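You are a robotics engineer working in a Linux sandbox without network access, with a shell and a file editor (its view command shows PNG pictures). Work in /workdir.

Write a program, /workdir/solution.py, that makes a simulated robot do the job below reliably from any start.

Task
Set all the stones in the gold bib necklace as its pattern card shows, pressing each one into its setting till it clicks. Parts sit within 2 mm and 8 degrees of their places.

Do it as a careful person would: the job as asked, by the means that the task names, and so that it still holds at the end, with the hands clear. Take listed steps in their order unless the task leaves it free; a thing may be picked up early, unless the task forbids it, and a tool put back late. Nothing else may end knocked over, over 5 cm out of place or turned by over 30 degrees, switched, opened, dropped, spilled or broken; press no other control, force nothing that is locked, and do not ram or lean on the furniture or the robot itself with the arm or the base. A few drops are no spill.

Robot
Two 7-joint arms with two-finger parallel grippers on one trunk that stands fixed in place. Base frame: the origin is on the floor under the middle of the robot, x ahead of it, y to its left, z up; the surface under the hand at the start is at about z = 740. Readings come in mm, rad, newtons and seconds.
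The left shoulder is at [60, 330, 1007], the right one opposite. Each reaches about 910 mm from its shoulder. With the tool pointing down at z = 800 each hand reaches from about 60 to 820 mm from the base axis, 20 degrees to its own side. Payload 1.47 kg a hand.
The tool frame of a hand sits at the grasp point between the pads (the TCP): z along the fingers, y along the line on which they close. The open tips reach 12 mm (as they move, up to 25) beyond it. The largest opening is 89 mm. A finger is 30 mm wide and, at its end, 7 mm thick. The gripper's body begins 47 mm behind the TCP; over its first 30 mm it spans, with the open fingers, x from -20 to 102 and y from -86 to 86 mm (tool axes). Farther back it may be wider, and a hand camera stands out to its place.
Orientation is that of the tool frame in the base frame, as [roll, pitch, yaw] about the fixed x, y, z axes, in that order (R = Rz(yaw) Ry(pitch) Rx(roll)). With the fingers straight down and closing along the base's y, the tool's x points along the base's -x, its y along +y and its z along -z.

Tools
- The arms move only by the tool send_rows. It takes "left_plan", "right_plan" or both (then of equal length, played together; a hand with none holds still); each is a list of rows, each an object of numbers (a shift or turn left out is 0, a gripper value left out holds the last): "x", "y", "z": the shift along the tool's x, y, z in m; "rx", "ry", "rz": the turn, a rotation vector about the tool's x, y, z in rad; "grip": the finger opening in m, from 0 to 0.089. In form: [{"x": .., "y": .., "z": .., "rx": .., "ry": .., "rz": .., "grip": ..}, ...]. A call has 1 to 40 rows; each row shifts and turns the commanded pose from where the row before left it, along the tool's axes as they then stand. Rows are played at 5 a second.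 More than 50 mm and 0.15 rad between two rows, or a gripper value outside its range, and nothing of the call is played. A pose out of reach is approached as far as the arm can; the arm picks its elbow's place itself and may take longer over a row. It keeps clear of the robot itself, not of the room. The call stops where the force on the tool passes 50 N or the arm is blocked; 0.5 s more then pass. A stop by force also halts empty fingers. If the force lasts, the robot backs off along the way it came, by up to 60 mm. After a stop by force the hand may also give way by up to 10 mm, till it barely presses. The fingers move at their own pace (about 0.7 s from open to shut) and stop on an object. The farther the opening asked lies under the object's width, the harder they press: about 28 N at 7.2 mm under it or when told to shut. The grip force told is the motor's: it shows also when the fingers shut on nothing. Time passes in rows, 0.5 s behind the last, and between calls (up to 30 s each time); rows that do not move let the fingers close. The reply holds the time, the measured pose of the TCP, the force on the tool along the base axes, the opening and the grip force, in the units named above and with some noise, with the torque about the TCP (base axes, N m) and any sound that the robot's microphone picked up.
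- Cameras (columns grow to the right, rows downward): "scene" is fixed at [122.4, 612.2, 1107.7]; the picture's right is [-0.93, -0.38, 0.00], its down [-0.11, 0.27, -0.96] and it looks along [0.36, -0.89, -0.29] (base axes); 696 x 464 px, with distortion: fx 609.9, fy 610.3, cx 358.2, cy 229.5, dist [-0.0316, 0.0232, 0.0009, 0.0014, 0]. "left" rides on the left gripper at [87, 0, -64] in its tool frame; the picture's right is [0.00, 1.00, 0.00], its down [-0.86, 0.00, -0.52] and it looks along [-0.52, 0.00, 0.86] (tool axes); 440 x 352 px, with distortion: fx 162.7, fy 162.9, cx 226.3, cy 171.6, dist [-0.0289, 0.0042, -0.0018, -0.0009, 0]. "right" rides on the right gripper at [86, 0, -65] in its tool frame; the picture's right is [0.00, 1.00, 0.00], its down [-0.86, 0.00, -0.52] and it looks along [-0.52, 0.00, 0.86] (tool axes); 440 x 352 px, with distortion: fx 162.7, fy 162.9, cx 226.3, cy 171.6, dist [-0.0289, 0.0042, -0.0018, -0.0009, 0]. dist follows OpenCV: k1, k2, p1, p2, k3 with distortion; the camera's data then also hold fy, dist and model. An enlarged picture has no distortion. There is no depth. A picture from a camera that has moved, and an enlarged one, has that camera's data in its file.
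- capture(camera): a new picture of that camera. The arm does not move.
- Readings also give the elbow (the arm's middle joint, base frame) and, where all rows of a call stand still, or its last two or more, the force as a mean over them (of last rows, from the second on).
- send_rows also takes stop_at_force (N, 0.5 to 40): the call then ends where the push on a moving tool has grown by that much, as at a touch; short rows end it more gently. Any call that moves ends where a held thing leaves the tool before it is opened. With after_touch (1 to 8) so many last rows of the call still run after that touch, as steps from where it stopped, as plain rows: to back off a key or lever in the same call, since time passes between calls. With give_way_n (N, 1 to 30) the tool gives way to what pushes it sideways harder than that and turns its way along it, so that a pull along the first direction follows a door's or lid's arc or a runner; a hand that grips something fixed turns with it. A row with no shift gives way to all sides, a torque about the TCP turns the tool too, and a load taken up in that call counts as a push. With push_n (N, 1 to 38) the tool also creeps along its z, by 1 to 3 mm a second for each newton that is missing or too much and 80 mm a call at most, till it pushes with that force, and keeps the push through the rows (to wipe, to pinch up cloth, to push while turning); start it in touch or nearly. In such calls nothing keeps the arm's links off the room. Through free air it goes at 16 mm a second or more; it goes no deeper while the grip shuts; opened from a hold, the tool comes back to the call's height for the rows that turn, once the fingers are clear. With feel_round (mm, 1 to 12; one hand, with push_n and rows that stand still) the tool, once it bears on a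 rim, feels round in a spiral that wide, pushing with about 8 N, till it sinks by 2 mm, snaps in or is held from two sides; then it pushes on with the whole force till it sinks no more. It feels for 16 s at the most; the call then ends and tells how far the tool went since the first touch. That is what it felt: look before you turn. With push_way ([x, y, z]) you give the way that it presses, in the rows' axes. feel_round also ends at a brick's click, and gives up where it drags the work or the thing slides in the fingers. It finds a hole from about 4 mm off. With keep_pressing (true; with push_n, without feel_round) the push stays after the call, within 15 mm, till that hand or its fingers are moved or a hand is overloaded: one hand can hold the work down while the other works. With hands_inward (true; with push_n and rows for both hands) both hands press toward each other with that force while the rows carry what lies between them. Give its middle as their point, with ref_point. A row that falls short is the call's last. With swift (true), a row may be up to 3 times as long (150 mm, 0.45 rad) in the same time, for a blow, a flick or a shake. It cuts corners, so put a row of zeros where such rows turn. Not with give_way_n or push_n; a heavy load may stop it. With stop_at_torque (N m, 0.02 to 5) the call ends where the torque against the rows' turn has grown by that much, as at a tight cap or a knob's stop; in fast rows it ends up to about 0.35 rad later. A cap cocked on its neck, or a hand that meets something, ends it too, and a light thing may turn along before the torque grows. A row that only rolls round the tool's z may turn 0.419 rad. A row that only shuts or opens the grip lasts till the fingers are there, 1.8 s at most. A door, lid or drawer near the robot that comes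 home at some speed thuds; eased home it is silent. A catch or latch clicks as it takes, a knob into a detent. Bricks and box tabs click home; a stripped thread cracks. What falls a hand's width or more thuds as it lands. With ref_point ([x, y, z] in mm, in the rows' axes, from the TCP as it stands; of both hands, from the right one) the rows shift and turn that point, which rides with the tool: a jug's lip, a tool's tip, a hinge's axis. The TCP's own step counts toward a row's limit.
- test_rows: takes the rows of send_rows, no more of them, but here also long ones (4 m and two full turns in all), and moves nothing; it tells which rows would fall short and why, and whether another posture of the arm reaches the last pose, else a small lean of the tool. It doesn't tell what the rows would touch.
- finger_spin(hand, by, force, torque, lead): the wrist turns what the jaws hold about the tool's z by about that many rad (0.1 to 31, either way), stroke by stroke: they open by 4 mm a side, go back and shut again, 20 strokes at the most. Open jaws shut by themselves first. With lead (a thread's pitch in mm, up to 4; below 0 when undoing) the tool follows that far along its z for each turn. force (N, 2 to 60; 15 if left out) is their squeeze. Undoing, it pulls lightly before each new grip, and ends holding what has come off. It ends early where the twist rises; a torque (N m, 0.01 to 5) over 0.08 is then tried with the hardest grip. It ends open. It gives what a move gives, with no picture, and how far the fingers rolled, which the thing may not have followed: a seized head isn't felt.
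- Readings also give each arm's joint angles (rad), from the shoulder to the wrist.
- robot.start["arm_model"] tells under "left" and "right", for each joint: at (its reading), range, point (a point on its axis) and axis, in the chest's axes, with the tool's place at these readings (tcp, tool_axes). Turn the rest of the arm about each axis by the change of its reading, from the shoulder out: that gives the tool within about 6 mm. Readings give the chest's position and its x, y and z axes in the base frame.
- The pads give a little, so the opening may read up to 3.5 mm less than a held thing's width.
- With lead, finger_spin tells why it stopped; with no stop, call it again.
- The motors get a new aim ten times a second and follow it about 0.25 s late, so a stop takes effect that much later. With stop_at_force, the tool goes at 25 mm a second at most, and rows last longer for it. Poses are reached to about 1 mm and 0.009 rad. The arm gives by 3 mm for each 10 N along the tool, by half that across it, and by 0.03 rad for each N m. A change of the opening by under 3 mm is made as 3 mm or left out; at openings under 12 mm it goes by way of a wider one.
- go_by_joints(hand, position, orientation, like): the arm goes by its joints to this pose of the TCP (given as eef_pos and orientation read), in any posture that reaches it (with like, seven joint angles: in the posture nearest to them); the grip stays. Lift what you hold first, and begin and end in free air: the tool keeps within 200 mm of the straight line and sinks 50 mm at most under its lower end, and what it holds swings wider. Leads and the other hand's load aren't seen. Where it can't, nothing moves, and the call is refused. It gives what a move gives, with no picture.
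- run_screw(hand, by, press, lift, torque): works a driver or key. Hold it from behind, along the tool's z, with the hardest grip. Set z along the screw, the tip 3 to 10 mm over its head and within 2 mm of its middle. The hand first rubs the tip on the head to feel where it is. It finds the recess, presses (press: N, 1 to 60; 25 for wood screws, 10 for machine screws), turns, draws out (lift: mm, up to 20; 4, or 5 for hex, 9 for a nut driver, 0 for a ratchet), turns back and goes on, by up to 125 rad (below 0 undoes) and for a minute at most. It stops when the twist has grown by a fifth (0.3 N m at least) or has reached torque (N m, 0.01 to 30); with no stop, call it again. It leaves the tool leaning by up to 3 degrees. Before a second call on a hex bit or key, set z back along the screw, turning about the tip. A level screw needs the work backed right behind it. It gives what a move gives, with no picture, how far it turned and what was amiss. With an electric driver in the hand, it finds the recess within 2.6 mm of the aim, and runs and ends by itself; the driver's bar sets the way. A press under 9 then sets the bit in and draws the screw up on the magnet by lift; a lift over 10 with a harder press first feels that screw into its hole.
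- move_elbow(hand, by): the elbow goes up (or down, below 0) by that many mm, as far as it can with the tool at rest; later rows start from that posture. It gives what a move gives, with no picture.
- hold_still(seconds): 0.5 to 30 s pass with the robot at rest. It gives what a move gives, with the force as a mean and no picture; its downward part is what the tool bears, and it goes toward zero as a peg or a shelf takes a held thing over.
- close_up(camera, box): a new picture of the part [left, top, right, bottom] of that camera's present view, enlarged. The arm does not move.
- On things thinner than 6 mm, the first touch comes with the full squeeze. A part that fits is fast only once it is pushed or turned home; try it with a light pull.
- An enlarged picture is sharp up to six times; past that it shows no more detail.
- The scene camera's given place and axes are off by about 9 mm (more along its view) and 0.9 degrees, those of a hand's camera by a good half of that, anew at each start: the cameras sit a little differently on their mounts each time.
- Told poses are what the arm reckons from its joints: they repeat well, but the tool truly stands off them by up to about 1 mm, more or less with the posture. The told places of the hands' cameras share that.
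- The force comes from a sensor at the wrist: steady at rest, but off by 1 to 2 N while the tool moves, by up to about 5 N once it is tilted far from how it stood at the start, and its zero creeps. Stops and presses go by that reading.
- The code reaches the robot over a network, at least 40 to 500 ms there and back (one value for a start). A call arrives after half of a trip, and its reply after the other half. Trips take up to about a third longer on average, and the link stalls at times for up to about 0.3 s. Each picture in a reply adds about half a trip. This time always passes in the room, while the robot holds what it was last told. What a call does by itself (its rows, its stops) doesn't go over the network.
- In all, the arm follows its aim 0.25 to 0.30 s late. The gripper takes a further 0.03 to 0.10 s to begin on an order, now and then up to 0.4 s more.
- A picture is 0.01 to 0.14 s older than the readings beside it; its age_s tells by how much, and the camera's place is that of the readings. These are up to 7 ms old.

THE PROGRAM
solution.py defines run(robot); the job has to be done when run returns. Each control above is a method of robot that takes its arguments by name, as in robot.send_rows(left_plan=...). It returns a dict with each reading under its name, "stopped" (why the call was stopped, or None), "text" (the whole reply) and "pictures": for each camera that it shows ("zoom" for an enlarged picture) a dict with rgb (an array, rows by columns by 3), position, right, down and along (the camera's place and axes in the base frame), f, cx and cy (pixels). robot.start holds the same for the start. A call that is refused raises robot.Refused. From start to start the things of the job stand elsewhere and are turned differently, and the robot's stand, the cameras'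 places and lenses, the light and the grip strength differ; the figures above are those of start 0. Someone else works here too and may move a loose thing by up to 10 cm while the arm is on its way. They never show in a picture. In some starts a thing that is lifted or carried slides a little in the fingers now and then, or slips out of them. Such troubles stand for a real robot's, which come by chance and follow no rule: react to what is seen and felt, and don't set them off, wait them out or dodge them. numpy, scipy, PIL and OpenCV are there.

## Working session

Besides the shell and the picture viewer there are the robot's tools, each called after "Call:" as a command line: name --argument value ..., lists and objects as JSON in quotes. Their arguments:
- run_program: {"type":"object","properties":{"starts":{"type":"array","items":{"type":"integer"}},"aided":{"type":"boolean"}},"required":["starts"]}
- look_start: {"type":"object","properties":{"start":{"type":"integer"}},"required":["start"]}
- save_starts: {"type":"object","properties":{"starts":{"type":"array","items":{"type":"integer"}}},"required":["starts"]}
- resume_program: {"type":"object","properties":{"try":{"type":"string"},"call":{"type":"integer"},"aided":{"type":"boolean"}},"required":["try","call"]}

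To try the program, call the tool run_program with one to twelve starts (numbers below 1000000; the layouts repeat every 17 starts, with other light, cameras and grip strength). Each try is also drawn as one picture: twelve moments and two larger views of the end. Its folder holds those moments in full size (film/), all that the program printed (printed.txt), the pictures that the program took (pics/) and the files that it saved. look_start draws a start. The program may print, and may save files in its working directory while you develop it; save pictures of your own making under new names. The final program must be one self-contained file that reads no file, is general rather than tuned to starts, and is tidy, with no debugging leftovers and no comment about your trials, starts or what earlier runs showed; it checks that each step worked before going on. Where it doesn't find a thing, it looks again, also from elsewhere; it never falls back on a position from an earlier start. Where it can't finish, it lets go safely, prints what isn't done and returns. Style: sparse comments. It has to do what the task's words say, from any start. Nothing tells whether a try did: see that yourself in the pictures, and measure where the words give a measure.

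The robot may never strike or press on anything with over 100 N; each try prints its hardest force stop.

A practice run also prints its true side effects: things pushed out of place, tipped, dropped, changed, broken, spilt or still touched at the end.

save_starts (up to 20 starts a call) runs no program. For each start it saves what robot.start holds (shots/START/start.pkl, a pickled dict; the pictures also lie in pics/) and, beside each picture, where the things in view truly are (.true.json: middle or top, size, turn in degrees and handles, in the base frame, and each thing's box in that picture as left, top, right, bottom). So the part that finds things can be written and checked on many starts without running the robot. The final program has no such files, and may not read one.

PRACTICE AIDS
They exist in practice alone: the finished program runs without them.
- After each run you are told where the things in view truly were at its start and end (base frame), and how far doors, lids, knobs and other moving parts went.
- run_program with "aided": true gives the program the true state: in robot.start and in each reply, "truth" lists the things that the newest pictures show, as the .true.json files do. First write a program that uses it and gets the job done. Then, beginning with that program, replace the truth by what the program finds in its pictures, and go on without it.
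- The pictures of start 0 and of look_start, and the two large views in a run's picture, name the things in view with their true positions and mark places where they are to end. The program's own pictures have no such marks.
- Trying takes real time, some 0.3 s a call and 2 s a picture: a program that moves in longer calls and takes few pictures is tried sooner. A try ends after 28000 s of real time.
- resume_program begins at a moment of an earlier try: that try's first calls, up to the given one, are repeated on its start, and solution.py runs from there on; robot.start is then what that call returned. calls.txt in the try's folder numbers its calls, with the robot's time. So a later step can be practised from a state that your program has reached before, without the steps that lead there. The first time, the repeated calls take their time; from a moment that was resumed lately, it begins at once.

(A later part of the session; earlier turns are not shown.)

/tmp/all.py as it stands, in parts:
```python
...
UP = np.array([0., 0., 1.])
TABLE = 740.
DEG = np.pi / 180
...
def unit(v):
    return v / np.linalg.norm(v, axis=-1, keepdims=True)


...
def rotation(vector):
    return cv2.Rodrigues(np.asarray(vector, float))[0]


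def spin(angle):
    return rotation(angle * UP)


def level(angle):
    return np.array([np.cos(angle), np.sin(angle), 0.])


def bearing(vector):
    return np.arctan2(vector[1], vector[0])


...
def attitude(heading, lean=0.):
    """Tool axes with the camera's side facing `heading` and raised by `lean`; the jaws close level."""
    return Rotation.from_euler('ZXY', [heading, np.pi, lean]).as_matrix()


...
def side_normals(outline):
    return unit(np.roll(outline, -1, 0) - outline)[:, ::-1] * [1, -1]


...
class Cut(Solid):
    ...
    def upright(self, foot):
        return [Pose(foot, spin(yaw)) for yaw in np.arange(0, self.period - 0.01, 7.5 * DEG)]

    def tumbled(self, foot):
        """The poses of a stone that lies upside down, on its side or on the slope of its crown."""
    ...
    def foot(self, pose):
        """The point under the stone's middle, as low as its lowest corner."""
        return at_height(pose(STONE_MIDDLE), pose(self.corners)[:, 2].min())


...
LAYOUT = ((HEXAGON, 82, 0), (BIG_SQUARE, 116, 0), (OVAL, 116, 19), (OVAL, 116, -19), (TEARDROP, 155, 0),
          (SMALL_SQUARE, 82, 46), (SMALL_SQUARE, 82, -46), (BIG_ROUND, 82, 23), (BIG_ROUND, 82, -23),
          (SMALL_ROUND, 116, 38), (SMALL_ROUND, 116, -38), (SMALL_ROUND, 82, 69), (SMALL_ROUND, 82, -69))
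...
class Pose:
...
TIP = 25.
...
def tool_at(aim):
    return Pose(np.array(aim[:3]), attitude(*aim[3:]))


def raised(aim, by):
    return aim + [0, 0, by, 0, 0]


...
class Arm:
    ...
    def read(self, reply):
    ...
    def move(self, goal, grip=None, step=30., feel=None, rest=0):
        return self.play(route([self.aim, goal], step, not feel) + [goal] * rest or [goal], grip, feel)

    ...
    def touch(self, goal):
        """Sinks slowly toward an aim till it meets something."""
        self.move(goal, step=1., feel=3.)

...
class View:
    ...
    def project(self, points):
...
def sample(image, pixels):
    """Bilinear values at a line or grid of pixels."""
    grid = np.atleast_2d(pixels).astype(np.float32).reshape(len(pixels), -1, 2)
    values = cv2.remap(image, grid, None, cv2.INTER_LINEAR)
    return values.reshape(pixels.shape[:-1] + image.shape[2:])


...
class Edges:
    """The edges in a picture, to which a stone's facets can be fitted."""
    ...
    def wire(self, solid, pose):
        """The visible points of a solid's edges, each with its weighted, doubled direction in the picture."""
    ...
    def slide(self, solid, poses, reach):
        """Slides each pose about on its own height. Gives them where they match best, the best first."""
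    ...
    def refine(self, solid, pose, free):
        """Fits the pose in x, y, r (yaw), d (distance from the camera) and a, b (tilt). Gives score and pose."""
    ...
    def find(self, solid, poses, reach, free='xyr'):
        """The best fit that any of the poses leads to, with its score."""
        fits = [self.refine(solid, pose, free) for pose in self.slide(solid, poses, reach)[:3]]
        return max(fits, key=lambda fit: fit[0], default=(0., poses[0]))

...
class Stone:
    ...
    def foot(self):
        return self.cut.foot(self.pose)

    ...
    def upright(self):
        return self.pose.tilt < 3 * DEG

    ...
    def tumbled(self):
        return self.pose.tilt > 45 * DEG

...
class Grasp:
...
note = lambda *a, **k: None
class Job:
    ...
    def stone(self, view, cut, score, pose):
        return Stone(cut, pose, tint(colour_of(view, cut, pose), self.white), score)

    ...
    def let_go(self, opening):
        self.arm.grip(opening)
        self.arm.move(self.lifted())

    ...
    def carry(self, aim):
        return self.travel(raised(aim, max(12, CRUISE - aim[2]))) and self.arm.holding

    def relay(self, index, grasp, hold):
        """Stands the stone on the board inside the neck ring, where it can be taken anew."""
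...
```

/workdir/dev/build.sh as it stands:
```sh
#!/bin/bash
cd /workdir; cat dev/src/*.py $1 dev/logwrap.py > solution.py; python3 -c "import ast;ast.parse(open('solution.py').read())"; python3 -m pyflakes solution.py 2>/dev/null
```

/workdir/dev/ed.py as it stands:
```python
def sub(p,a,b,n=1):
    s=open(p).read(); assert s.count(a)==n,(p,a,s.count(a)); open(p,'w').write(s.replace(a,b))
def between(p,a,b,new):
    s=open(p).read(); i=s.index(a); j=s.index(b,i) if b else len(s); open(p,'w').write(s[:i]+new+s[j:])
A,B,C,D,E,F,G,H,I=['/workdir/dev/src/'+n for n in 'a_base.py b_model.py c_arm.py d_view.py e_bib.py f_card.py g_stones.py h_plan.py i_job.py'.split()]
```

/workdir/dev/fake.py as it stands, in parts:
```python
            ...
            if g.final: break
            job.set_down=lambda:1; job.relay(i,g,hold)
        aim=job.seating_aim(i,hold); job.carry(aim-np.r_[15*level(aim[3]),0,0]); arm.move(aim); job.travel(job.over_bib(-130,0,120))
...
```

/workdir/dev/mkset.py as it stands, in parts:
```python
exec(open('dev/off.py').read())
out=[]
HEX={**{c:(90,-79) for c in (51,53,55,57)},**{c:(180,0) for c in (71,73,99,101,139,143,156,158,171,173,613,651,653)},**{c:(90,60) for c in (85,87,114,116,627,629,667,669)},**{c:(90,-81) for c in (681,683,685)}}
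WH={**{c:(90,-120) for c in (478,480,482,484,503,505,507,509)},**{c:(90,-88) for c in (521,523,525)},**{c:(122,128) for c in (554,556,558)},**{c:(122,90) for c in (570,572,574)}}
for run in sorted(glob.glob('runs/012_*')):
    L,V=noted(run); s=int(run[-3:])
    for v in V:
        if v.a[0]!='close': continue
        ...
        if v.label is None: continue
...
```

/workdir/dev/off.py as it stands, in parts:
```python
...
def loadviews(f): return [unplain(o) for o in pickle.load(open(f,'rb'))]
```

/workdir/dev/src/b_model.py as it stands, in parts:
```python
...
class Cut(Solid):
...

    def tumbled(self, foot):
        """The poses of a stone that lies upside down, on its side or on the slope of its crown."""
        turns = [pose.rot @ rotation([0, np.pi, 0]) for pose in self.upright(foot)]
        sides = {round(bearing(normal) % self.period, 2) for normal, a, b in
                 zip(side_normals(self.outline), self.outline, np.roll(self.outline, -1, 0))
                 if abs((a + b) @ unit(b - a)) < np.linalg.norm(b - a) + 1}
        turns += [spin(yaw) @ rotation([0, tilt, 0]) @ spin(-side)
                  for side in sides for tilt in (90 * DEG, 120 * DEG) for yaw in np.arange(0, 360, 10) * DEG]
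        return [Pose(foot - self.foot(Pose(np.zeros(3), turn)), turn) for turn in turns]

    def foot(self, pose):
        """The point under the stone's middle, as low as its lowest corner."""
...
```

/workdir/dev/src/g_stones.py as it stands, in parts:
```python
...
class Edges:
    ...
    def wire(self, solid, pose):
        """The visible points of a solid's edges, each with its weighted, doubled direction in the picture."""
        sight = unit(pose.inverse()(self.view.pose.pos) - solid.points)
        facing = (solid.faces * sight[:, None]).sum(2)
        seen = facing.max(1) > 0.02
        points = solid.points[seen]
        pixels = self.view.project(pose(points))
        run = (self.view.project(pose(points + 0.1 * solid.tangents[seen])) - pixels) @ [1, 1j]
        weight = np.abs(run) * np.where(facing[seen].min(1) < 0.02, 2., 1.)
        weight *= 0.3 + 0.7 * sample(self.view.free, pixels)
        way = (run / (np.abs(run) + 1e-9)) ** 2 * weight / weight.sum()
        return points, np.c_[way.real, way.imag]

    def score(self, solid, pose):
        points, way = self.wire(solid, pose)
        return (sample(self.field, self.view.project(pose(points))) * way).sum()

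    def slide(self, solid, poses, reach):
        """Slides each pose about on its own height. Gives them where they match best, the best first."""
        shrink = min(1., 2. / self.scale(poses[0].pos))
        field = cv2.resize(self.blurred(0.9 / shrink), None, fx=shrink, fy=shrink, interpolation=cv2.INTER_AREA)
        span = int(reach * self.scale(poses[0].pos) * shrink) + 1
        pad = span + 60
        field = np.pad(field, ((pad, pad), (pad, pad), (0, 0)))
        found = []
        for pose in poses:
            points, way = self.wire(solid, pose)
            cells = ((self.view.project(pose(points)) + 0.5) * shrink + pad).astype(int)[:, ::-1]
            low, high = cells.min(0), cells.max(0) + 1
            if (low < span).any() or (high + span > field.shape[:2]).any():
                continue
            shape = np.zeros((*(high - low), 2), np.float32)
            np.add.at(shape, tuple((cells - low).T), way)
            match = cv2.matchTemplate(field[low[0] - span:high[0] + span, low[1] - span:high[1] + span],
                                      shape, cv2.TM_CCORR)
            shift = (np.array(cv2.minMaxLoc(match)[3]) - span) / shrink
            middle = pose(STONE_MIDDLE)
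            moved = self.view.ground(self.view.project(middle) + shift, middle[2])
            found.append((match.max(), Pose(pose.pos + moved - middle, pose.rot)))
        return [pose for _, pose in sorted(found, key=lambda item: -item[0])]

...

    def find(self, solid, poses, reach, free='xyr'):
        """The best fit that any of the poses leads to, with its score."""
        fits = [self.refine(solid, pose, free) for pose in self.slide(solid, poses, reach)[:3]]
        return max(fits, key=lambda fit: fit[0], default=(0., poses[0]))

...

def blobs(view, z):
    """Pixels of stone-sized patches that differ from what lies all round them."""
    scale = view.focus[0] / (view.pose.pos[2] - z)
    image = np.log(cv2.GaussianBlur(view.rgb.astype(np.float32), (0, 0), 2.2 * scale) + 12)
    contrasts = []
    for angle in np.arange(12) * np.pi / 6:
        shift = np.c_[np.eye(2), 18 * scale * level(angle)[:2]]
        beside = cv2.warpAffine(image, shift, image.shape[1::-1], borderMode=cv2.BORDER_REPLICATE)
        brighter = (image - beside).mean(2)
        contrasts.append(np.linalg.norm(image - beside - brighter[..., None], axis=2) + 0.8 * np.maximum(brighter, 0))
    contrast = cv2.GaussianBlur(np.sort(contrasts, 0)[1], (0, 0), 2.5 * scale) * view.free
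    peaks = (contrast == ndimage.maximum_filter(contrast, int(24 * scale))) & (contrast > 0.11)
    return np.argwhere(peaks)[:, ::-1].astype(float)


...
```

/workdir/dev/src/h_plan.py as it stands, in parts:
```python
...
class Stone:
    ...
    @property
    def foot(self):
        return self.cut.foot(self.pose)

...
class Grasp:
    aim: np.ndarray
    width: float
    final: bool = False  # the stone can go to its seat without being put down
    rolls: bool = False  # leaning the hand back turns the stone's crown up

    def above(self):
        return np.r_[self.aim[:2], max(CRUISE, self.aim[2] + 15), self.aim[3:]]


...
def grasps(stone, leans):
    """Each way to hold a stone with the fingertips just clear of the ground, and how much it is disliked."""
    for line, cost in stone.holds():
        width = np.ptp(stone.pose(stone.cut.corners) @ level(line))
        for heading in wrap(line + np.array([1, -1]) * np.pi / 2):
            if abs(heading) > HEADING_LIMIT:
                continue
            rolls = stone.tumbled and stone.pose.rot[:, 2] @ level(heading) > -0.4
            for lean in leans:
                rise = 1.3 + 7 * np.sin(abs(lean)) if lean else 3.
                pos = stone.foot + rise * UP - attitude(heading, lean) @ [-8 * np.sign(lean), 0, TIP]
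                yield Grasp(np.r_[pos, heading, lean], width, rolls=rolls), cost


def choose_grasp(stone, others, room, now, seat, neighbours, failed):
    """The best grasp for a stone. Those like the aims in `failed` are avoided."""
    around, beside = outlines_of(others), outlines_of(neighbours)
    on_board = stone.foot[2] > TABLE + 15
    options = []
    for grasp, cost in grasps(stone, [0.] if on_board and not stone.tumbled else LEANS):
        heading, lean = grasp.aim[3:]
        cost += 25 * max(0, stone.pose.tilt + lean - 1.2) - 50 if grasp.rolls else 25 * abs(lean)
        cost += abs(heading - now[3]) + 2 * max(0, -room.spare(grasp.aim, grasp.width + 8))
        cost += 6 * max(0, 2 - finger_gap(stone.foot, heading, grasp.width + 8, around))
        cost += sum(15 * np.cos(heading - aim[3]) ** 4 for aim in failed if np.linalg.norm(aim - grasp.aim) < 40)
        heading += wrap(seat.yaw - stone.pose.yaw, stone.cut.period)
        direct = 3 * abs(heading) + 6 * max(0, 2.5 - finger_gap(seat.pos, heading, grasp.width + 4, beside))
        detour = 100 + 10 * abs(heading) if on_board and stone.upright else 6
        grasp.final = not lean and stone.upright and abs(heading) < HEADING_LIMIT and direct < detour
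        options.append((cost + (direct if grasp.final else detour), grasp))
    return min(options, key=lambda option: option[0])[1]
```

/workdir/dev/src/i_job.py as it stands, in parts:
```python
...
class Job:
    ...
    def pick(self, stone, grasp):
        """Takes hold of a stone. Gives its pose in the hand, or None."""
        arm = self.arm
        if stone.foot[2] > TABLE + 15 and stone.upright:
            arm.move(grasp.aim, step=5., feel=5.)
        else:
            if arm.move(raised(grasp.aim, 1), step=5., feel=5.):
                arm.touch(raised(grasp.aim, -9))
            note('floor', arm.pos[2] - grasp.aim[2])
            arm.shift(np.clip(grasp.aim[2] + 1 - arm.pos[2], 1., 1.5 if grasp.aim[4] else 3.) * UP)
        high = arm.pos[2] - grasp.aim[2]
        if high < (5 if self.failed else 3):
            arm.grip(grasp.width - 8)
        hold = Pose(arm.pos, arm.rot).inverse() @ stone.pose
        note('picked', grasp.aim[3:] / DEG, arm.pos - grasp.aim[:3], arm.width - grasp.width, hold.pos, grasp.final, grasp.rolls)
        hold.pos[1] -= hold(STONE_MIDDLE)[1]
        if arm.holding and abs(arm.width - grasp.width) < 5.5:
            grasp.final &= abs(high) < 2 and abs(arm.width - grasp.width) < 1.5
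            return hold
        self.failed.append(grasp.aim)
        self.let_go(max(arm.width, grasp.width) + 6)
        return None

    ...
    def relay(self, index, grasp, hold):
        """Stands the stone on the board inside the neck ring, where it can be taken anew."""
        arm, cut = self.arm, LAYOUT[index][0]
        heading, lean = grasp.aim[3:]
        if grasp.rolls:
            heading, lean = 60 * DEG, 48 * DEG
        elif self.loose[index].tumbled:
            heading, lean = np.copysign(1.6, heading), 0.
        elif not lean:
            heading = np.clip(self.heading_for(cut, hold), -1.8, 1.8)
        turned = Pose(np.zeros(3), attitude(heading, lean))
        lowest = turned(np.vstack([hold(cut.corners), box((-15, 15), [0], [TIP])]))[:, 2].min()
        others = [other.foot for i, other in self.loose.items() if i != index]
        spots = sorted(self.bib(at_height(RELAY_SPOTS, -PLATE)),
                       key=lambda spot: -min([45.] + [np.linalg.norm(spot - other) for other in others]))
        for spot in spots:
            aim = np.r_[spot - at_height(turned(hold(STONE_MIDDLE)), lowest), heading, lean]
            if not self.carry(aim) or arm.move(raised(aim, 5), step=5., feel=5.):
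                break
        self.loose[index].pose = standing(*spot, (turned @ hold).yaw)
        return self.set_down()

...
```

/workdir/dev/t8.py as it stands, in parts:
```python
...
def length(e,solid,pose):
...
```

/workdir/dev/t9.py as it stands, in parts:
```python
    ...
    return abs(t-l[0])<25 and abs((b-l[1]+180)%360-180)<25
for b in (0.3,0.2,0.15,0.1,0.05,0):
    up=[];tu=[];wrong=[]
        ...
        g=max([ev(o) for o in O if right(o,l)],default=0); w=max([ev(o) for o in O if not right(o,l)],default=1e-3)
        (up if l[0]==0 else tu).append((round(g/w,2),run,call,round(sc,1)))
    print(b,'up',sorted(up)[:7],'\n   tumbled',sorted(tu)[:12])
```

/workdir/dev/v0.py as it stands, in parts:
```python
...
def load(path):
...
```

```bash
cd /workdir; sed -i 's/(90,-120)/(90,61)/; s/(90,-88)/(90,94)/' dev/mkset.py; python3 dev/mkset.py; python3 - <<'E'
import pickle
R=pickle.load(open('/tmp/R.pkl','rb'))
R=[(a,b,c,{(90,-120):(90,61),(90,-88):(90,94)}.get(l,l),s,o) for a,b,c,l,s,o in R]
pickle.dump(R,open('/tmp/R.pkl','wb'))
E
sed -i 's/round(g\/w,2)/round(float(g\/w),2)/; s/round(sc,1)/round(float(sc),1)/; s/(0.3,0.2,0.15,0.1,0.05,0)/(0.15,0.12,0.1,0.07)/' dev/t9.py; python3 dev/t9.py; python3 - <<'E'
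import pickle
R=pickle.load(open('/tmp/R.pkl','rb'))
for run,call,name,l,sc,O in R:
    if l=='none' or l[0]:
        o=max(O,key=lambda o:(o[2]-.1)*o[3],default=None)
        if o: print(run,call,name,l,round(sc,1),'->',round(o[2],2),round(o[4]),round(o[5]))
E
```

```text
Counter({'(0, 0)': 71, 'none': 25, '(180, 0)': 13, '(90, 60)': 8, '(90, 61)': 8, '(90, -79)': 4, '(90, -81)': 3, '(90, 94)': 3, '(122, 128)': 3, '(122, 90)': 3})
0.15 up [(0.91, 105, 35, 2.2), (0.97, 104, 28, 2.2), (0.98, 110, 111, 5.6), (0.99, 105, 33, 2.3), (1.03, 100, 28, 2.2), (1.03, 103, 33, 2.3), (1.03, 107, 29, 2.2)] 
   tumbled [(1.1, 103, 685, 7.2), (1.2, 103, 55, 7.1), (1.24, 103, 681, 6.6), (1.26, 110, 558, 5.4), (1.3, 110, 478, 2.6), (1.33, 110, 484, 5.5), (1.34, 110, 503, 2.6), (1.35, 110, 482, 6.4), (1.37, 110, 480, 7.2), (1.39, 110, 523, 7.3), (1.41, 103, 57, 7.2), (1.42, 103, 53, 7.2)]
0.12 up [(0.97, 105, 35, 2.2), (1.02, 110, 111, 5.6), (1.03, 104, 28, 2.2), (1.04, 105, 33, 2.3), (1.08, 100, 28, 2.2), (1.08, 103, 33, 2.3), (1.08, 104, 26, 2.2)] 
   tumbled [(1.07, 103, 685, 7.2), (1.16, 103, 55, 7.1), (1.2, 103, 681, 6.6), (1.24, 110, 558, 5.4), (1.28, 110, 478, 2.6), (1.32, 110, 503, 2.6), (1.34, 110, 482, 6.4), (1.34, 110, 484, 5.5), (1.36, 110, 480, 7.2), (1.41, 110, 523, 7.3), (1.42, 103, 57, 7.2), (1.43, 103, 53, 7.2)]
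0.1 up [(1.01, 105, 35, 2.2), (1.04, 110, 111, 5.6), (1.06, 104, 28, 2.2), (1.07, 105, 33, 2.3), (1.1, 110, 401, 6.3), (1.11, 100, 28, 2.2), (1.11, 103, 33, 2.3)] 
   tumbled [(1.05, 103, 685, 7.2), (1.13, 103, 55, 7.1), (1.17, 103, 681, 6.6), (1.23, 110, 558, 5.4), (1.27, 110, 478, 2.6), (1.29, 110, 503, 2.6), (1.33, 110, 482, 6.4), (1.34, 110, 484, 5.5), (1.36, 110, 480, 7.2), (1.42, 103, 57, 7.2), (1.42, 110, 523, 7.3), (1.43, 103, 53, 7.2)]
0.07 up [(1.06, 105, 35, 2.2), (1.07, 110, 111, 5.6), (1.11, 104, 28, 2.2), (1.11, 105, 33, 2.3), (1.13, 110, 401, 6.3), (1.14, 104, 26, 2.2), (1.14, 107, 29, 2.2)] 
   tumbled [(1.02, 103, 685, 7.2), (1.1, 103, 55, 7.1), (1.14, 103, 681, 6.6), (1.21, 110, 558, 5.4), (1.24, 110, 478, 2.6), (1.25, 110, 503, 2.6), (1.32, 110, 482, 6.4), (1.35, 110, 484, 5.5), (1.36, 110, 480, 7.2), (1.4, 103, 171, 5.5), (1.41, 103, 139, 5.6), (1.42, 103, 57, 7.2)]
101 432 small round none 5.7 -> 0.13 109 -169
103 51 hexagon (90, -79) 2.6 -> 0.63 91 -79
103 53 hexagon (90, -79) 7.2 -> 0.65 90 -79
103 55 hexagon (90, -79) 7.1 -> 0.78 89 -80
103 57 hexagon (90, -79) 7.2 -> 0.66 90 -79
103 71 hexagon (180, 0) 5.5 -> 0.77 180 -48
103 73 hexagon (180, 0) 7.3 -> 0.7 178 -103
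103 85 hexagon (90, 60) 6.6 -> 0.66 91 61
103 87 hexagon (90, 60) 6.3 -> 0.66 90 60
103 99 hexagon (180, 0) 5.5 -> 0.78 179 -150
103 101 hexagon (180, 0) 6.3 -> 0.66 178 118
103 114 hexagon (90, 60) 5.6 -> 0.66 90 60
103 116 hexagon (90, 60) 6.3 -> 0.66 90 59
103 139 hexagon (180, 0) 5.6 -> 0.77 180 10
103 143 hexagon (180, 0) 7.2 -> 0.62 178 90
103 156 hexagon (180, 0) 5.5 -> 0.78 180 -60
103 158 hexagon (180, 0) 6.4 -> 0.69 178 157
103 171 hexagon (180, 0) 5.5 -> 0.78 180 43
103 173 hexagon (180, 0) 6.2 -> 0.74 178 130
103 613 hexagon (180, 0) 6.4 -> 0.7 178 116
103 627 hexagon (90, 60) 5.5 -> 0.67 91 60
103 629 hexagon (90, 60) 6.3 -> 0.66 91 60
103 651 hexagon (180, 0) 5.8 -> 0.77 180 -110
103 653 hexagon (180, 0) 6.6 -> 0.66 178 108
103 667 hexagon (90, 60) 5.5 -> 0.69 91 60
103 669 hexagon (90, 60) 6.4 -> 0.64 90 60
103 681 hexagon (90, -81) 6.6 -> 0.71 90 -81
103 683 hexagon (90, -81) 7.2 -> 0.65 90 -81
103 685 hexagon (90, -81) 7.2 -> 0.78 90 -81
108 169 teardrop none 6.6 -> 0.38 135 -89
110 449 small round none 6.5 -> 0.25 122 129
110 458 small round none 2.2 -> 0.3 101 4
110 464 small round none 5.5 -> 0.25 120 -1
110 470 small round none 2.2 -> 0.29 100 5
110 471 small round none 2.0 -> 0.2 131 -111
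110 472 small round none 2.1 -> 0.19 121 -68
110 473 small round none 2.2 -> 0.18 106 -119
110 474 small round none 2.1 -> 0.2 95 -132
110 475 small round none 1.9 -> 0.22 115 18
110 476 small round none 1.8 -> 0.19 177 45
110 478 small round (90, 61) 2.6 -> 0.51 84 62
110 480 small round (90, 61) 7.2 -> 0.47 90 61
110 482 small round (90, 61) 6.4 -> 0.44 90 62
110 484 small round (90, 61) 5.5 -> 0.52 90 61
110 496 small round none 2.2 -> 0.29 100 5
110 497 small round none 2.0 -> 0.2 130 -108
110 498 small round none 2.2 -> 0.19 101 -136
110 499 small round none 2.0 -> 0.22 130 104
110 500 small round none 1.8 -> 0.24 89 87
110 501 small round none 1.8 -> 0.21 96 90
110 503 small round (90, 61) 2.6 -> 0.52 84 63
110 505 small round (90, 61) 6.7 -> 0.52 90 62
110 507 small round (90, 61) 6.3 -> 0.5 90 61
110 509 small round (90, 61) 5.6 -> 0.59 90 61
110 521 small round (90, 94) 5.8 -> 0.5 94 96
110 523 small round (90, 94) 7.3 -> 0.52 90 92
110 525 small round (90, 94) 7.2 -> 0.57 90 93
110 539 small round none 6.4 -> 0.18 128 121
110 548 small round none 2.2 -> 0.3 101 4
110 549 small round none 2.1 -> 0.21 96 -132
110 550 small round none 2.2 -> 0.21 125 -109
110 551 small round none 1.8 -> 0.2 102 -2
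110 552 small round none 1.8 -> 0.21 156 25
110 554 small round (122, 128) 2.6 -> 0.64 127 127
110 556 small round (122, 128) 6.8 -> 0.57 122 128
110 558 small round (122, 128) 5.4 -> 0.66 125 128
110 570 small round (122, 90) 5.8 -> 0.61 125 90
110 572 small round (122, 90) 7.3 -> 0.53 123 86
110 574 small round (122, 90) 7.2 -> 0.76 122 90
111 125 oval none 6.5 -> 0.17 16 -29
```

```bash
cd /workdir; f(){ echo == $1; grep -v "  load\|swivel" runs/012_start$1/notes.txt | cut -c1-150 | awk -F'[[ ]' -v a=$2 -v b=$3 '$2>=a && $2<=b'; }; f 108 129 190; f 109 90 104;  f 111 125 160; f 101 432 450
```

```text
== 108
[129 213s] close oval 0.477 [495.32 -55.68 743.91] [ 1.54 -1.55 -0.09] 178.713
[129 213s] inspect 3 0.477 0.149
[132 220s] floor -1.605
[134 222s] picked [-87.33 -25.  ] [ 0.43 -0.31 -0.31] 0.396 [ 4.67  0.41 18.2 ] False True
[139 235s] set down [ 681.1 -292.9  787.8] True
[143 242s] close oval 0.433 [ 697.2  -262.99  760.  ] [ 5.23 11.85 -0.  ] 0.000
[143 242s] inspect 3 0.433 0.087
[145 243s] close oval 0.440 [ 697.31 -263.26  760.  ] [ 0.11 -0.28 -0.  ] 0.000
[145 243s] inspect 3 0.440 0.067
[148 248s] picked [-26.75   0.  ] [ 0.19  0.36 -0.3 ] 0.000 [ 0.05  0.46 27.7 ] True False
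[150 250s] in hand 0.295 [-0.09  0.42 -0.  ] -0.791 0.418 1.505 0.514
[150 250s] setting 3 0.454 [-0.78 -0.36 -0.  ]
[153 255s] landed [ 0.1   0.54 -0.6 ]
[156 257s] close oval 0.473 [ 612.04 -313.    764.8 ] [ 0.48  0.07 -0.  ] 0.000
[156 257s] inspect 3 0.473 0.098
[163 269s] HEARD snap
[163 269s] pressed 3 True
[167 273s] track [1.01 0.62 0.  ] -0.002 330
[169 278s] close teardrop 0.233 [ 605.28 -467.59  745.59] [-13.93 -13.71   1.59] 134.077
[169 278s] inspect 4 0.233 0.033
[174 284s] survey 4 {4: ([603.0, -479.0, 744.0], 0.45)}
[176 296s] close teardrop 0.512 [ 602.   -479.35  744.  ] [-0.61 -0.33 -0.  ] 0.000
[176 296s] inspect 4 0.512 0.116
[179 301s] floor 1.570
[181 304s] picked [ 84.63 -15.  ] [0.11 0.2  2.47] -0.150 [ 9.18 -0.08 30.46] False False
[184 310s] set down [ 692.5 -275.4  791.8] True
[188 316s] close teardrop 0.524 [ 691.8  -273.79  760.  ] [-0.39  0.89 -0.  ] 0.000
[188 316s] inspect 4 0.524 0.050
== 109
[90 147s] close oval 0.460 [528.84 -53.52 743.8 ] [ 0.29 -0.15 -0.2 ] 177.137
[90 147s] inspect 2 0.460 0.204
[93 153s] floor -0.398
[95 155s] picked [-91.59 -25.  ] [0.16 0.34 0.7 ] 0.459 [ 5.78  0.11 18.67] False True
[100 168s] set down [ 681.3 -293.   789. ] True
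[104 174s] close oval 0.468 [ 698.27 -265.39  760.  ] [ 5.84  8.18 -0.  ] 0.000
[104 174s] inspect 2 0.468 0.103
== 111
[125 244s] close oval 0.212 [472.59  -2.72 743.97] [-13.99  11.75  -0.03] 126.628
[125 244s] inspect 3 0.212 0.788
[130 251s] survey 4 {3: ([534.0, -33.0, 744.0], 0.42)}
[132 260s] close oval 0.513 [534.13 -33.29 743.97] [ 0.42 -0.42 -0.03] 179.629
[132 260s] inspect 3 0.513 0.103
[134 264s] close oval 0.358 [534.23 -30.42 744.  ] [ 0.09  2.86 -0.  ] 0.000
[134 264s] inspect 3 0.358 0.214
[136 268s] close oval 0.510 [534.23 -33.18 743.93] [ 0.   -2.75 -0.07] 179.269
[136 268s] inspect 3 0.510 0.094
[139 276s] floor -1.226
[141 280s] picked [-90.88 -25.  ] [-0.38 -0.01 -0.33] 0.408 [ 4.75 -0.25 18.14] False True
[146 294s] set down [ 631.4 -241.7  787.9] True
[150 301s] close oval 0.405 [ 644.92 -214.63  760.  ] [ 2.72  8.8  -0.  ] 0.000
[150 301s] inspect 3 0.405 0.042
[152 303s] close oval 0.451 [ 645.06 -215.18  760.  ] [ 0.14 -0.55 -0.  ] 0.000
[152 303s] inspect 3 0.451 0.043
[155 309s] picked [-26.58   0.  ] [ 0.34 -0.22 -0.4 ] -0.100 [-0.49 -0.09 27.6 ] True False
[157 312s] in hand 0.263 [-0.35  0.43 -0.  ] 0.645 0.385 1.437 1.016
[157 312s] setting 3 0.469 [-0.49 -0.37 -0.  ]
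[160 318s] landed [-0.29  0.2  -0.6 ]
== 101
[432 686s] close small round 0.133 [ 634.66 -413.42  743.8 ] [-2.34 17.88 -0.2 ] 111.683
[432 686s] inspect 11 0.133 0.097
[437 692s] survey 4 {11: ([676.0, -477.0, 744.0], 0.43)}
[439 701s] close small round 0.516 [ 676.9 -478.4  744. ] [ 0.52 -1.66 -0.  ] 0.000
[439 701s] inspect 11 0.516 0.073
[442 706s] floor -0.923
[444 708s] picked [ 76.75 -20.  ] [ 0.26 -0.21  0.28] -0.193 [ 9.37 -0.32 28.72] False False
[446 718s] set down [ 739.5 -230.8  790.1] True
[450 725s] close small round 0.491 [ 738.67 -230.79  760.  ] [-2.63 -6.06 -0.  ] 0.000
[450 725s] inspect 11 0.491 0.078
```

```bash
cd /workdir; cat > dev/stats.py <<'E'
import sys,glob,pickle,numpy as np
np.set_printoptions(suppress=True,precision=2,linewidth=200)
from collections import defaultdict
S=defaultdict(list)
for run in sorted(glob.glob(f'runs/{sys.argv[1]}_*')):
    for n in pickle.load(open(run+'/notes.pkl','rb')):
        a=n['a']; w=(run[-3:],n['call'])
        if a[0]=='bib': S['bib match'].append((a[1],w))
        if a[0]=='calibrated': S['cal agree'].append((a[4],w))
        if a[0]=='track': S['track agree'].append((a[3],w)); S['track turn'].append((abs(a[2])*57.3,w)); S['track shift'].append((np.linalg.norm(a[1]),w))
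        if a[0]=='inspect': S['inspect'].append((a[2],w)); S['misfit'].append((a[3],w))
        if a[0]=='in hand': S['hand score'].append((a[1],w)); S['hand off'].append((np.linalg.norm(a[2]),w)); S['hand dz'].append((a[5],w)); S['hand tilt'].append((a[6],w))
        if a[0]=='setting': S['setting'].append((a[2],w)); S['setting off'].append((np.linalg.norm(a[3]),w))
        if a[0]=='landed': S['landed'].append((a[1][2],w))
        if a[0]=='picked': S['pick high'].append((a[2][2],w)); S['pick width'].append((a[3],w))
        if a[0]=='  load': S['load'].append((a[1][2],w)); S['side load'].append((np.linalg.norm(a[1][:2]),w))
for k,v in S.items():
    v.sort(key=lambda x:x[0]); f=lambda v:' '.join(f'{x:.2f}@{w[0]}:{w[1]}' for x,w in v)
    print(f'{k:12s} n={len(v)} med {v[len(v)//2][0]:.2f} | {f(v[:3])} | {f(v[-5:])}')
E
python3 dev/stats.py 012; grep -c landed runs/012_*/notes.txt | cut -d: -f2 | xargs;  grep -c "in hand" runs/012_*/notes.txt | cut -d: -f2 | xargs
```

```text
bib match    n=12 med 0.93 | 0.89@100:3 0.91@104:4 0.91@102:3 | 0.93@109:3 0.93@108:3 0.93@107:3 0.94@111:3 0.94@110:3
cal agree    n=12 med 296.00 | 291.00@108:18 295.00@101:20 295.00@104:17 | 298.00@106:18 298.00@107:18 298.00@111:18 300.00@102:15 301.00@100:15
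inspect      n=515 med 0.50 | 0.12@103:128 0.13@101:432 0.19@110:539 | 0.78@103:171 0.78@103:99 0.78@103:55 0.78@103:685 0.78@103:156
misfit       n=515 med 0.14 | 0.01@105:192 0.01@100:159 0.02@103:173 | 0.55@110:217 0.56@110:205 0.61@103:128 0.65@110:228 0.79@111:125
pick high    n=298 med -0.20 | -1.32@103:299 -1.22@106:167 -1.03@103:219 | 2.34@103:658 2.47@108:181 4.33@110:487 4.96@103:163 5.52@103:146
pick width   n=298 med -0.00 | -0.33@109:311 -0.25@105:174 -0.25@111:181 | 0.50@109:134 0.60@101:104 0.60@101:140 7.73@103:146 7.93@110:487
hand score   n=159 med 0.41 | 0.26@111:157 0.29@104:147 0.29@108:110 | 0.54@104:256 0.54@103:192 0.54@110:78 0.54@106:74 0.55@103:704
hand off     n=159 med 0.51 | 0.00@102:60 0.02@107:76 0.03@102:228 | 0.80@109:48 0.81@104:147 0.99@109:254 1.30@101:187 1.75@101:398
hand dz      n=159 med 0.73 | -1.31@101:398 -0.93@105:186 -0.61@102:60 | 1.51@108:150 1.54@110:222 1.54@101:152 1.56@110:118 1.66@110:153
hand tilt    n=159 med 0.49 | 0.06@103:347 0.08@106:399 0.08@109:445 | 1.09@111:193 1.12@110:187 1.15@107:48 1.16@105:424 1.17@101:187
setting      n=158 med 0.55 | 0.44@110:153 0.44@104:108 0.45@108:110 | 0.63@108:48 0.64@110:256 0.64@108:264 0.64@108:73 0.65@110:222
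setting off  n=158 med 0.54 | 0.06@109:348 0.08@102:324 0.09@102:297 | 1.38@111:459 1.41@106:462 1.41@100:404 2.39@103:192 7.25@110:596
landed       n=170 med -0.50 | -1.00@107:391 -1.00@107:430 -0.90@102:160 | 1.30@101:54 1.40@102:327 1.40@100:407 1.50@102:124 1.50@102:398
load         n=665 med 15.16 | 2.69@103:398 3.42@106:373 3.45@104:362 | 31.47@108:87 31.49@101:201 31.99@108:407 32.11@100:153 34.64@104:197
side load    n=665 med 4.70 | 0.27@104:326 0.49@103:398 0.49@108:236 | 7.65@106:155 7.67@100:350 7.78@102:72 7.94@102:274 8.06@100:83
track agree  n=147 med 330.00 | 324.00@101:430 325.00@102:209 325.00@102:278 | 330.00@111:64 330.00@111:89 330.00@111:123 330.00@111:174 330.00@111:448
track turn   n=147 med 0.25 | 0.00@103:577 0.00@100:293 0.01@109:163 | 1.80@108:339 2.16@109:63 2.21@101:279 3.57@108:245 3.74@102:315
track shift  n=147 med 0.89 | 0.03@109:198 0.07@107:93 0.10@103:609 | 2.08@101:279 2.61@110:237 2.63@100:225 3.21@102:315 3.50@108:245
15 14 19 14 13 14 14 14 14 13 13 13
13 14 14 13 13 13 14 13 13 13 13 13
```

```bash
cd /workdir; cp -r dev/src dev/src_v12; python3 - <<'E'
exec(open('dev/ed.py').read())
sub(G,'''        """The visible points of a solid's edges, each with its weighted, doubled direction in the picture."""
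''','''        """The visible points of a solid's edges, their doubled directions in the picture and their length."""
''')
sub(G,"        return points, np.c_[way.real, way.imag]\n","        return points, np.c_[way.real, way.imag], weight.sum()\n")
sub(G,"""        points, way = self.wire(solid, pose)
        return (sample(self.field, self.view.project(pose(points))) * way).sum()
""","""        points, way, _ = self.wire(solid, pose)
        return (sample(self.field, self.view.project(pose(points))) * way).sum()

    def evidence(self, solid, score, pose):
        \"\"\"Unlike the score, which is a mean, this doesn't favour a pose for showing few edges.\"\"\"
        return (score - 0.1) * self.wire(solid, pose)[2]
""")
sub(G,"""            points, way = self.wire(solid, pose)
            cells""","""            points, way, length = self.wire(solid, pose)
            cells""")
sub(G,"found.append((match.max(), Pose(","found.append(((match.max() - 0.05) * length, Pose(")
sub(G,"""            points, way = self.wire(solid, pose)

            def moved""","""            points, way, _ = self.wire(solid, pose)

            def moved""")
between(G,"    def find(self, solid","def blobs",'''    def find(self, solid, poses, reach, free='xyr', tries=3):
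        """The best fit that any of the poses leads to, with its score."""
        fits = [self.refine(solid, pose, free) for pose in self.slide(solid, poses, reach)[:tries]]
        return max(fits, key=lambda fit: self.evidence(solid, *fit), default=(0., poses[0]))

    def find_stone(self, cut, foot, reach):
        """A stone is taken to stand upright unless it fits clearly better askew or tumbled."""
        best = self.find(cut, cut.upright(foot), reach)
        if best[0] < 0.42:
            for poses, least in ((cut.upright(foot), 0.3), (cut.tumbled(foot), 0.4)):
                score, pose = self.find(cut, poses, reach, 'xyrab', tries=6)
                if score > least and pose.tilt > 3 * DEG and (
                        self.evidence(cut, score, pose) > 1.15 * self.evidence(cut, *best)):
                    best = score, pose
        return best


''')
sub(H,"    rolls: bool = False  # leaning the hand back turns the stone's crown up\n","    roll: float = 0.  # by leaning this much more, the hand turns the stone's crown upward\n")
between(H,"            rolls = stone.tumbled and","def choose_grasp",'''            roll = 0.
            if stone.tumbled and stone.pose.rot[:, 2] @ level(heading) > -0.4:
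                roll = (78 if stone.pose.tilt > 150 * DEG else 50) * DEG
            inset = 11 if 0 < roll < 60 * DEG else 7
            for lean in leans:
                rise = 1.3 + inset * np.sin(abs(lean)) if lean else 3.
                pos = stone.foot + rise * UP - attitude(heading, lean) @ [(inset - 15) * np.sign(lean), 0, TIP]
                yield Grasp(np.r_[pos, heading, lean], width, roll=roll * (lean + roll < 51 * DEG)), cost


''')
sub(H,"cost += 25 * max(0, stone.pose.tilt + lean - 1.2) - 50 if grasp.rolls else 25 * abs(lean)","cost += 25 * abs(lean + grasp.roll / 2) - 50 * bool(grasp.roll)")
sub(I,"""        if grasp.rolls:
            heading, lean = 60 * DEG, 48 * DEG
""","""        if grasp.roll:
            heading, lean = 85 * DEG, lean + grasp.roll
""")
sub(I,"grasp.final, grasp.rolls)","grasp.final, grasp.roll / DEG)")
sub(I,"""            note('floor', arm.pos[2] - grasp.aim[2])
""","""            note('floor', arm.pos[2] - grasp.aim[2])
            self.bib_touched |= stone.foot[2] > TABLE + 15
""")
sub('dev/fake.py',"g.rolls","round(g.roll/DEG)")
sub('dev/fake.py',"job.set_down=lambda:1; job.relay(i,g,hold)","""job.set_down=lambda:1; job.relay(i,g,hold); a=job.loose[i]; now=tool_at(arm.aim)@hold
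            if now.tilt>1: P=a.cut.tumbled(a.foot); a.pose=max(P,key=lambda p:np.trace(p.rot.T@now.rot))""")
E
cat > dev/t10.py <<'E'
exec(open('dev/off.py').read())
import multiprocessing as mp
V=loadviews('dev/tumble.pkl')
def one(k):
    v=V[k]; foot=v.start; reach=12 if v.focus[0]/np.linalg.norm(v.pose.pos-foot)>4 else 6; t=time.process_time()
    s,p=Edges(v).find_stone(v.cut,foot,reach); l=v.label; ti,b=p.tilt/DEG,bearing(p.rot[:,2])/DEG
    ok= s<0.28 if l=='none' else (ti==0 if l[0]==0 else ti>165 if l[0]==180 else abs(ti-l[0])<25 and abs((b-l[1]+180)%360-180)<25)
    if not ok or (l!='none' and s<0.33): print(ok,v.run,v.call,v.cut.name,l,round(s,2),round(ti),round(b))
    return ok,time.process_time()-t
with mp.Pool(2) as P: R=np.array(P.map(one,range(len(V))))
print(R[:,0].sum(),len(R),R[:,1].mean(),R[:,1].max())
E
OMP_NUM_THREADS=1 python3 dev/t10.py; (T=1 python3 dev/fake.py 0 1 2 3 4 5 6 7 8 & T=1 python3 dev/fake.py 9 10 11 12 13 14 15 16; wait)
```

```text
False 103 214 oval (0, 0) 0.43 0 0
False 110 525 small round (90, 94) 0.19 0 0
True 104 28 small round (0, 0) 0.32 0 0
False 104 91 oval (0, 0) 0.41 0 0
True 105 35 small round (0, 0) 0.31 0 0
False 107 132 oval (0, 0) 0.39 0 0
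False 108 93 oval (0, 0) 0.43 0 0
136.0 141 0.49278677522695047 1.5973771809999988
9 [ 670 -225] wall-limit -412 elbow -326.0 -339.0 -174.0 z 1157.0 swings 11 miss 0.0 J 0.23 cpu 5
10 [ 670 -175] wall-limit -362 elbow -332.0 -345.0 -125.0 z 1133.0 swings 13 miss 0.0 J 0.11 cpu 5
11 [ 670 -175] wall-limit -362 elbow -333.0 -333.0 -144.0 z 1113.0 swings 15 miss 0.0 J 0.13 cpu 5
12 [ 720 -175] wall-limit -362 elbow -318.0 -321.0 -124.0 z 1054.0 swings 8 miss 0.0 J -0.41 cpu 5
13 [ 670 -225] wall-limit -412 elbow -334.0 -378.0 -185.0 z 1153.0 swings 8 miss 0.0 J 0.23 cpu 4
14 [ 670 -275] wall-limit -462 elbow -327.0 -364.0 -147.0 z 1172.0 swings 10 miss 0.0 J 0.06 cpu 4
15 [ 520 -175] wall-limit -362 elbow -318.0 -345.0 -205.0 z 1206.0 swings 33 miss 0.0 J 0.11 cpu 5
16 [ 770 -225] wall-limit -412 elbow -325.0 -339.0 -139.0 z 1032.0 swings 5 miss 0.0 J 0.11 cpu 5
0 [ 520 -175] wall-limit -362 elbow -324.0 -337.0 -182.0 z 1201.0 swings 25 miss 0.0 J 0.23 cpu 5
1 [ 720 -175] wall-limit -362 elbow -324.0 -321.0 -131.0 z 1071.0 swings 10 miss 0.0 J 0.16 cpu 4
2 [ 720 -175] wall-limit -362 elbow -334.0 -328.0 -135.0 z 1081.0 swings 7 miss 0.0 J 0.11 cpu 4
3 [ 620 -275] wall-limit -462 elbow -334.0 -375.0 -191.0 z 1208.0 swings 10 miss 0.0 J 0.12 cpu 4
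4 [ 720 -175] wall-limit -362 elbow -320.0 -333.0 -133.0 z 1052.0 swings 16 miss 0.0 J 0.14 cpu 6
5 [ 720 -175] wall-limit -362 elbow -318.0 -321.0 -126.0 z 1086.0 swings 13 miss 0.0 J 0.13 cpu 4
6 [ 720 -275] wall-limit -462 elbow -328.0 -380.0 -146.0 z 1128.0 swings 9 miss 0.0 J 0.19 cpu 5
7 [ 720 -275] wall-limit -462 elbow -334.0 -372.0 -141.0 z 1099.0 swings 7 miss 0.0 J 0.13 cpu 4
8 [ 620 -175] wall-limit -362 elbow -321.0 -343.0 -159.0 z 1152.0 swings 17 miss 0.0 J 0.13 cpu 4
```

```bash
cd /workdir; python3 - <<'E'
exec(open('dev/ed.py').read())
between(B,"    def tumbled(self, foot):","    def foot(self",'''    def tumbled(self, foot):
        """Sets of like poses of a stone that lies upside down, on its side or on the slope of its crown."""
        sides = {round(bearing(normal) % self.period, 2) for normal, a, b in
                 zip(side_normals(self.outline), self.outline, np.roll(self.outline, -1, 0))
                 if abs((a + b) @ unit(b - a)) < np.linalg.norm(b - a) + 1}
        sets = [[pose.rot @ rotation([0, np.pi, 0]) for pose in self.upright(foot)]]
        sets += [[spin(yaw) @ rotation([0, tilt, 0]) @ spin(-side) for side in sides for yaw in yaws]
                 for tilt in (90 * DEG, 120 * DEG) for yaws in np.arange(0, 360, 10).reshape(4, -1) * DEG]
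        return [[Pose(foot - self.foot(Pose(np.zeros(3), turn)), turn) for turn in turns] for turns in sets]

''')
between(G,"        if best[0] < 0.42:","def blobs",'''        if best[0] < 0.42:
            bar = 1.15 * self.evidence(cut, *best)
            for poses in [cut.upright(foot)] + cut.tumbled(foot):
                score, pose = self.find(cut, poses, reach, 'xyrab', tries=2)
                evidence = self.evidence(cut, score, pose)
                if evidence > bar and pose.tilt > 3 * DEG and score > (0.4 if pose.tilt > 45 * DEG else 0.3):
                    best, bar = (score, pose), evidence
        return best


''')
sub('dev/fake.py',"a.cut.tumbled(a.foot)","sum(a.cut.tumbled(a.foot),[])",2)
sub('dev/t10.py',"ti==0","ti<1")
E
OMP_NUM_THREADS=1 python3 dev/t10.py; grep -n "Edges(v).wire" dev/off.py
```

```text
141.0 141 0.7044255193333334 1.865432503000001
51:    return dots(im,v.project(pose(Edges(v).wire(cut,pose)[0])),c)
```

```bash
cd /workdir; cat > dev/x2.py <<'E'


_place = Job.place
def _awkward_place(self, index, grasp, hold):
    if not hasattr(self, 'rng'):
        self.rng = np.random.default_rng(int(self.eye.lens['f'] * 1000))
        self.awkward = set(self.rng.choice(13, 5, replace=False).tolist())
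    rng, arm = self.rng, self.arm
    if index not in self.awkward:
        return _place(self, index, grasp, hold)
    self.awkward.remove(index)
    u, v = rng.uniform(-165, 10), rng.uniform(-135, 135)
    heading, lean = grasp.aim[3:]
    tumble = rng.random() < 0.65
    if tumble:
        heading, lean = (80 if v > -20 else -70) * DEG, 48 * DEG
    else:
        heading, lean = rng.uniform(-0.5, 0.5), 0.
    aim = np.r_[self.bib([u, v, 40]), heading, lean]
    self.carry(aim)
    arm.touch(raised(aim, -40))
    arm.move(raised(arm.aim, rng.uniform(1, 12)))
    note('LAID', index, LAYOUT[index][0].name, round(u), round(v), tumble, arm.pos)
    self.let_go(arm.width + 12)
    return False
Job.place = _awkward_place
E
dev/build.sh dev/x2.py
```

```text
(no output)
```

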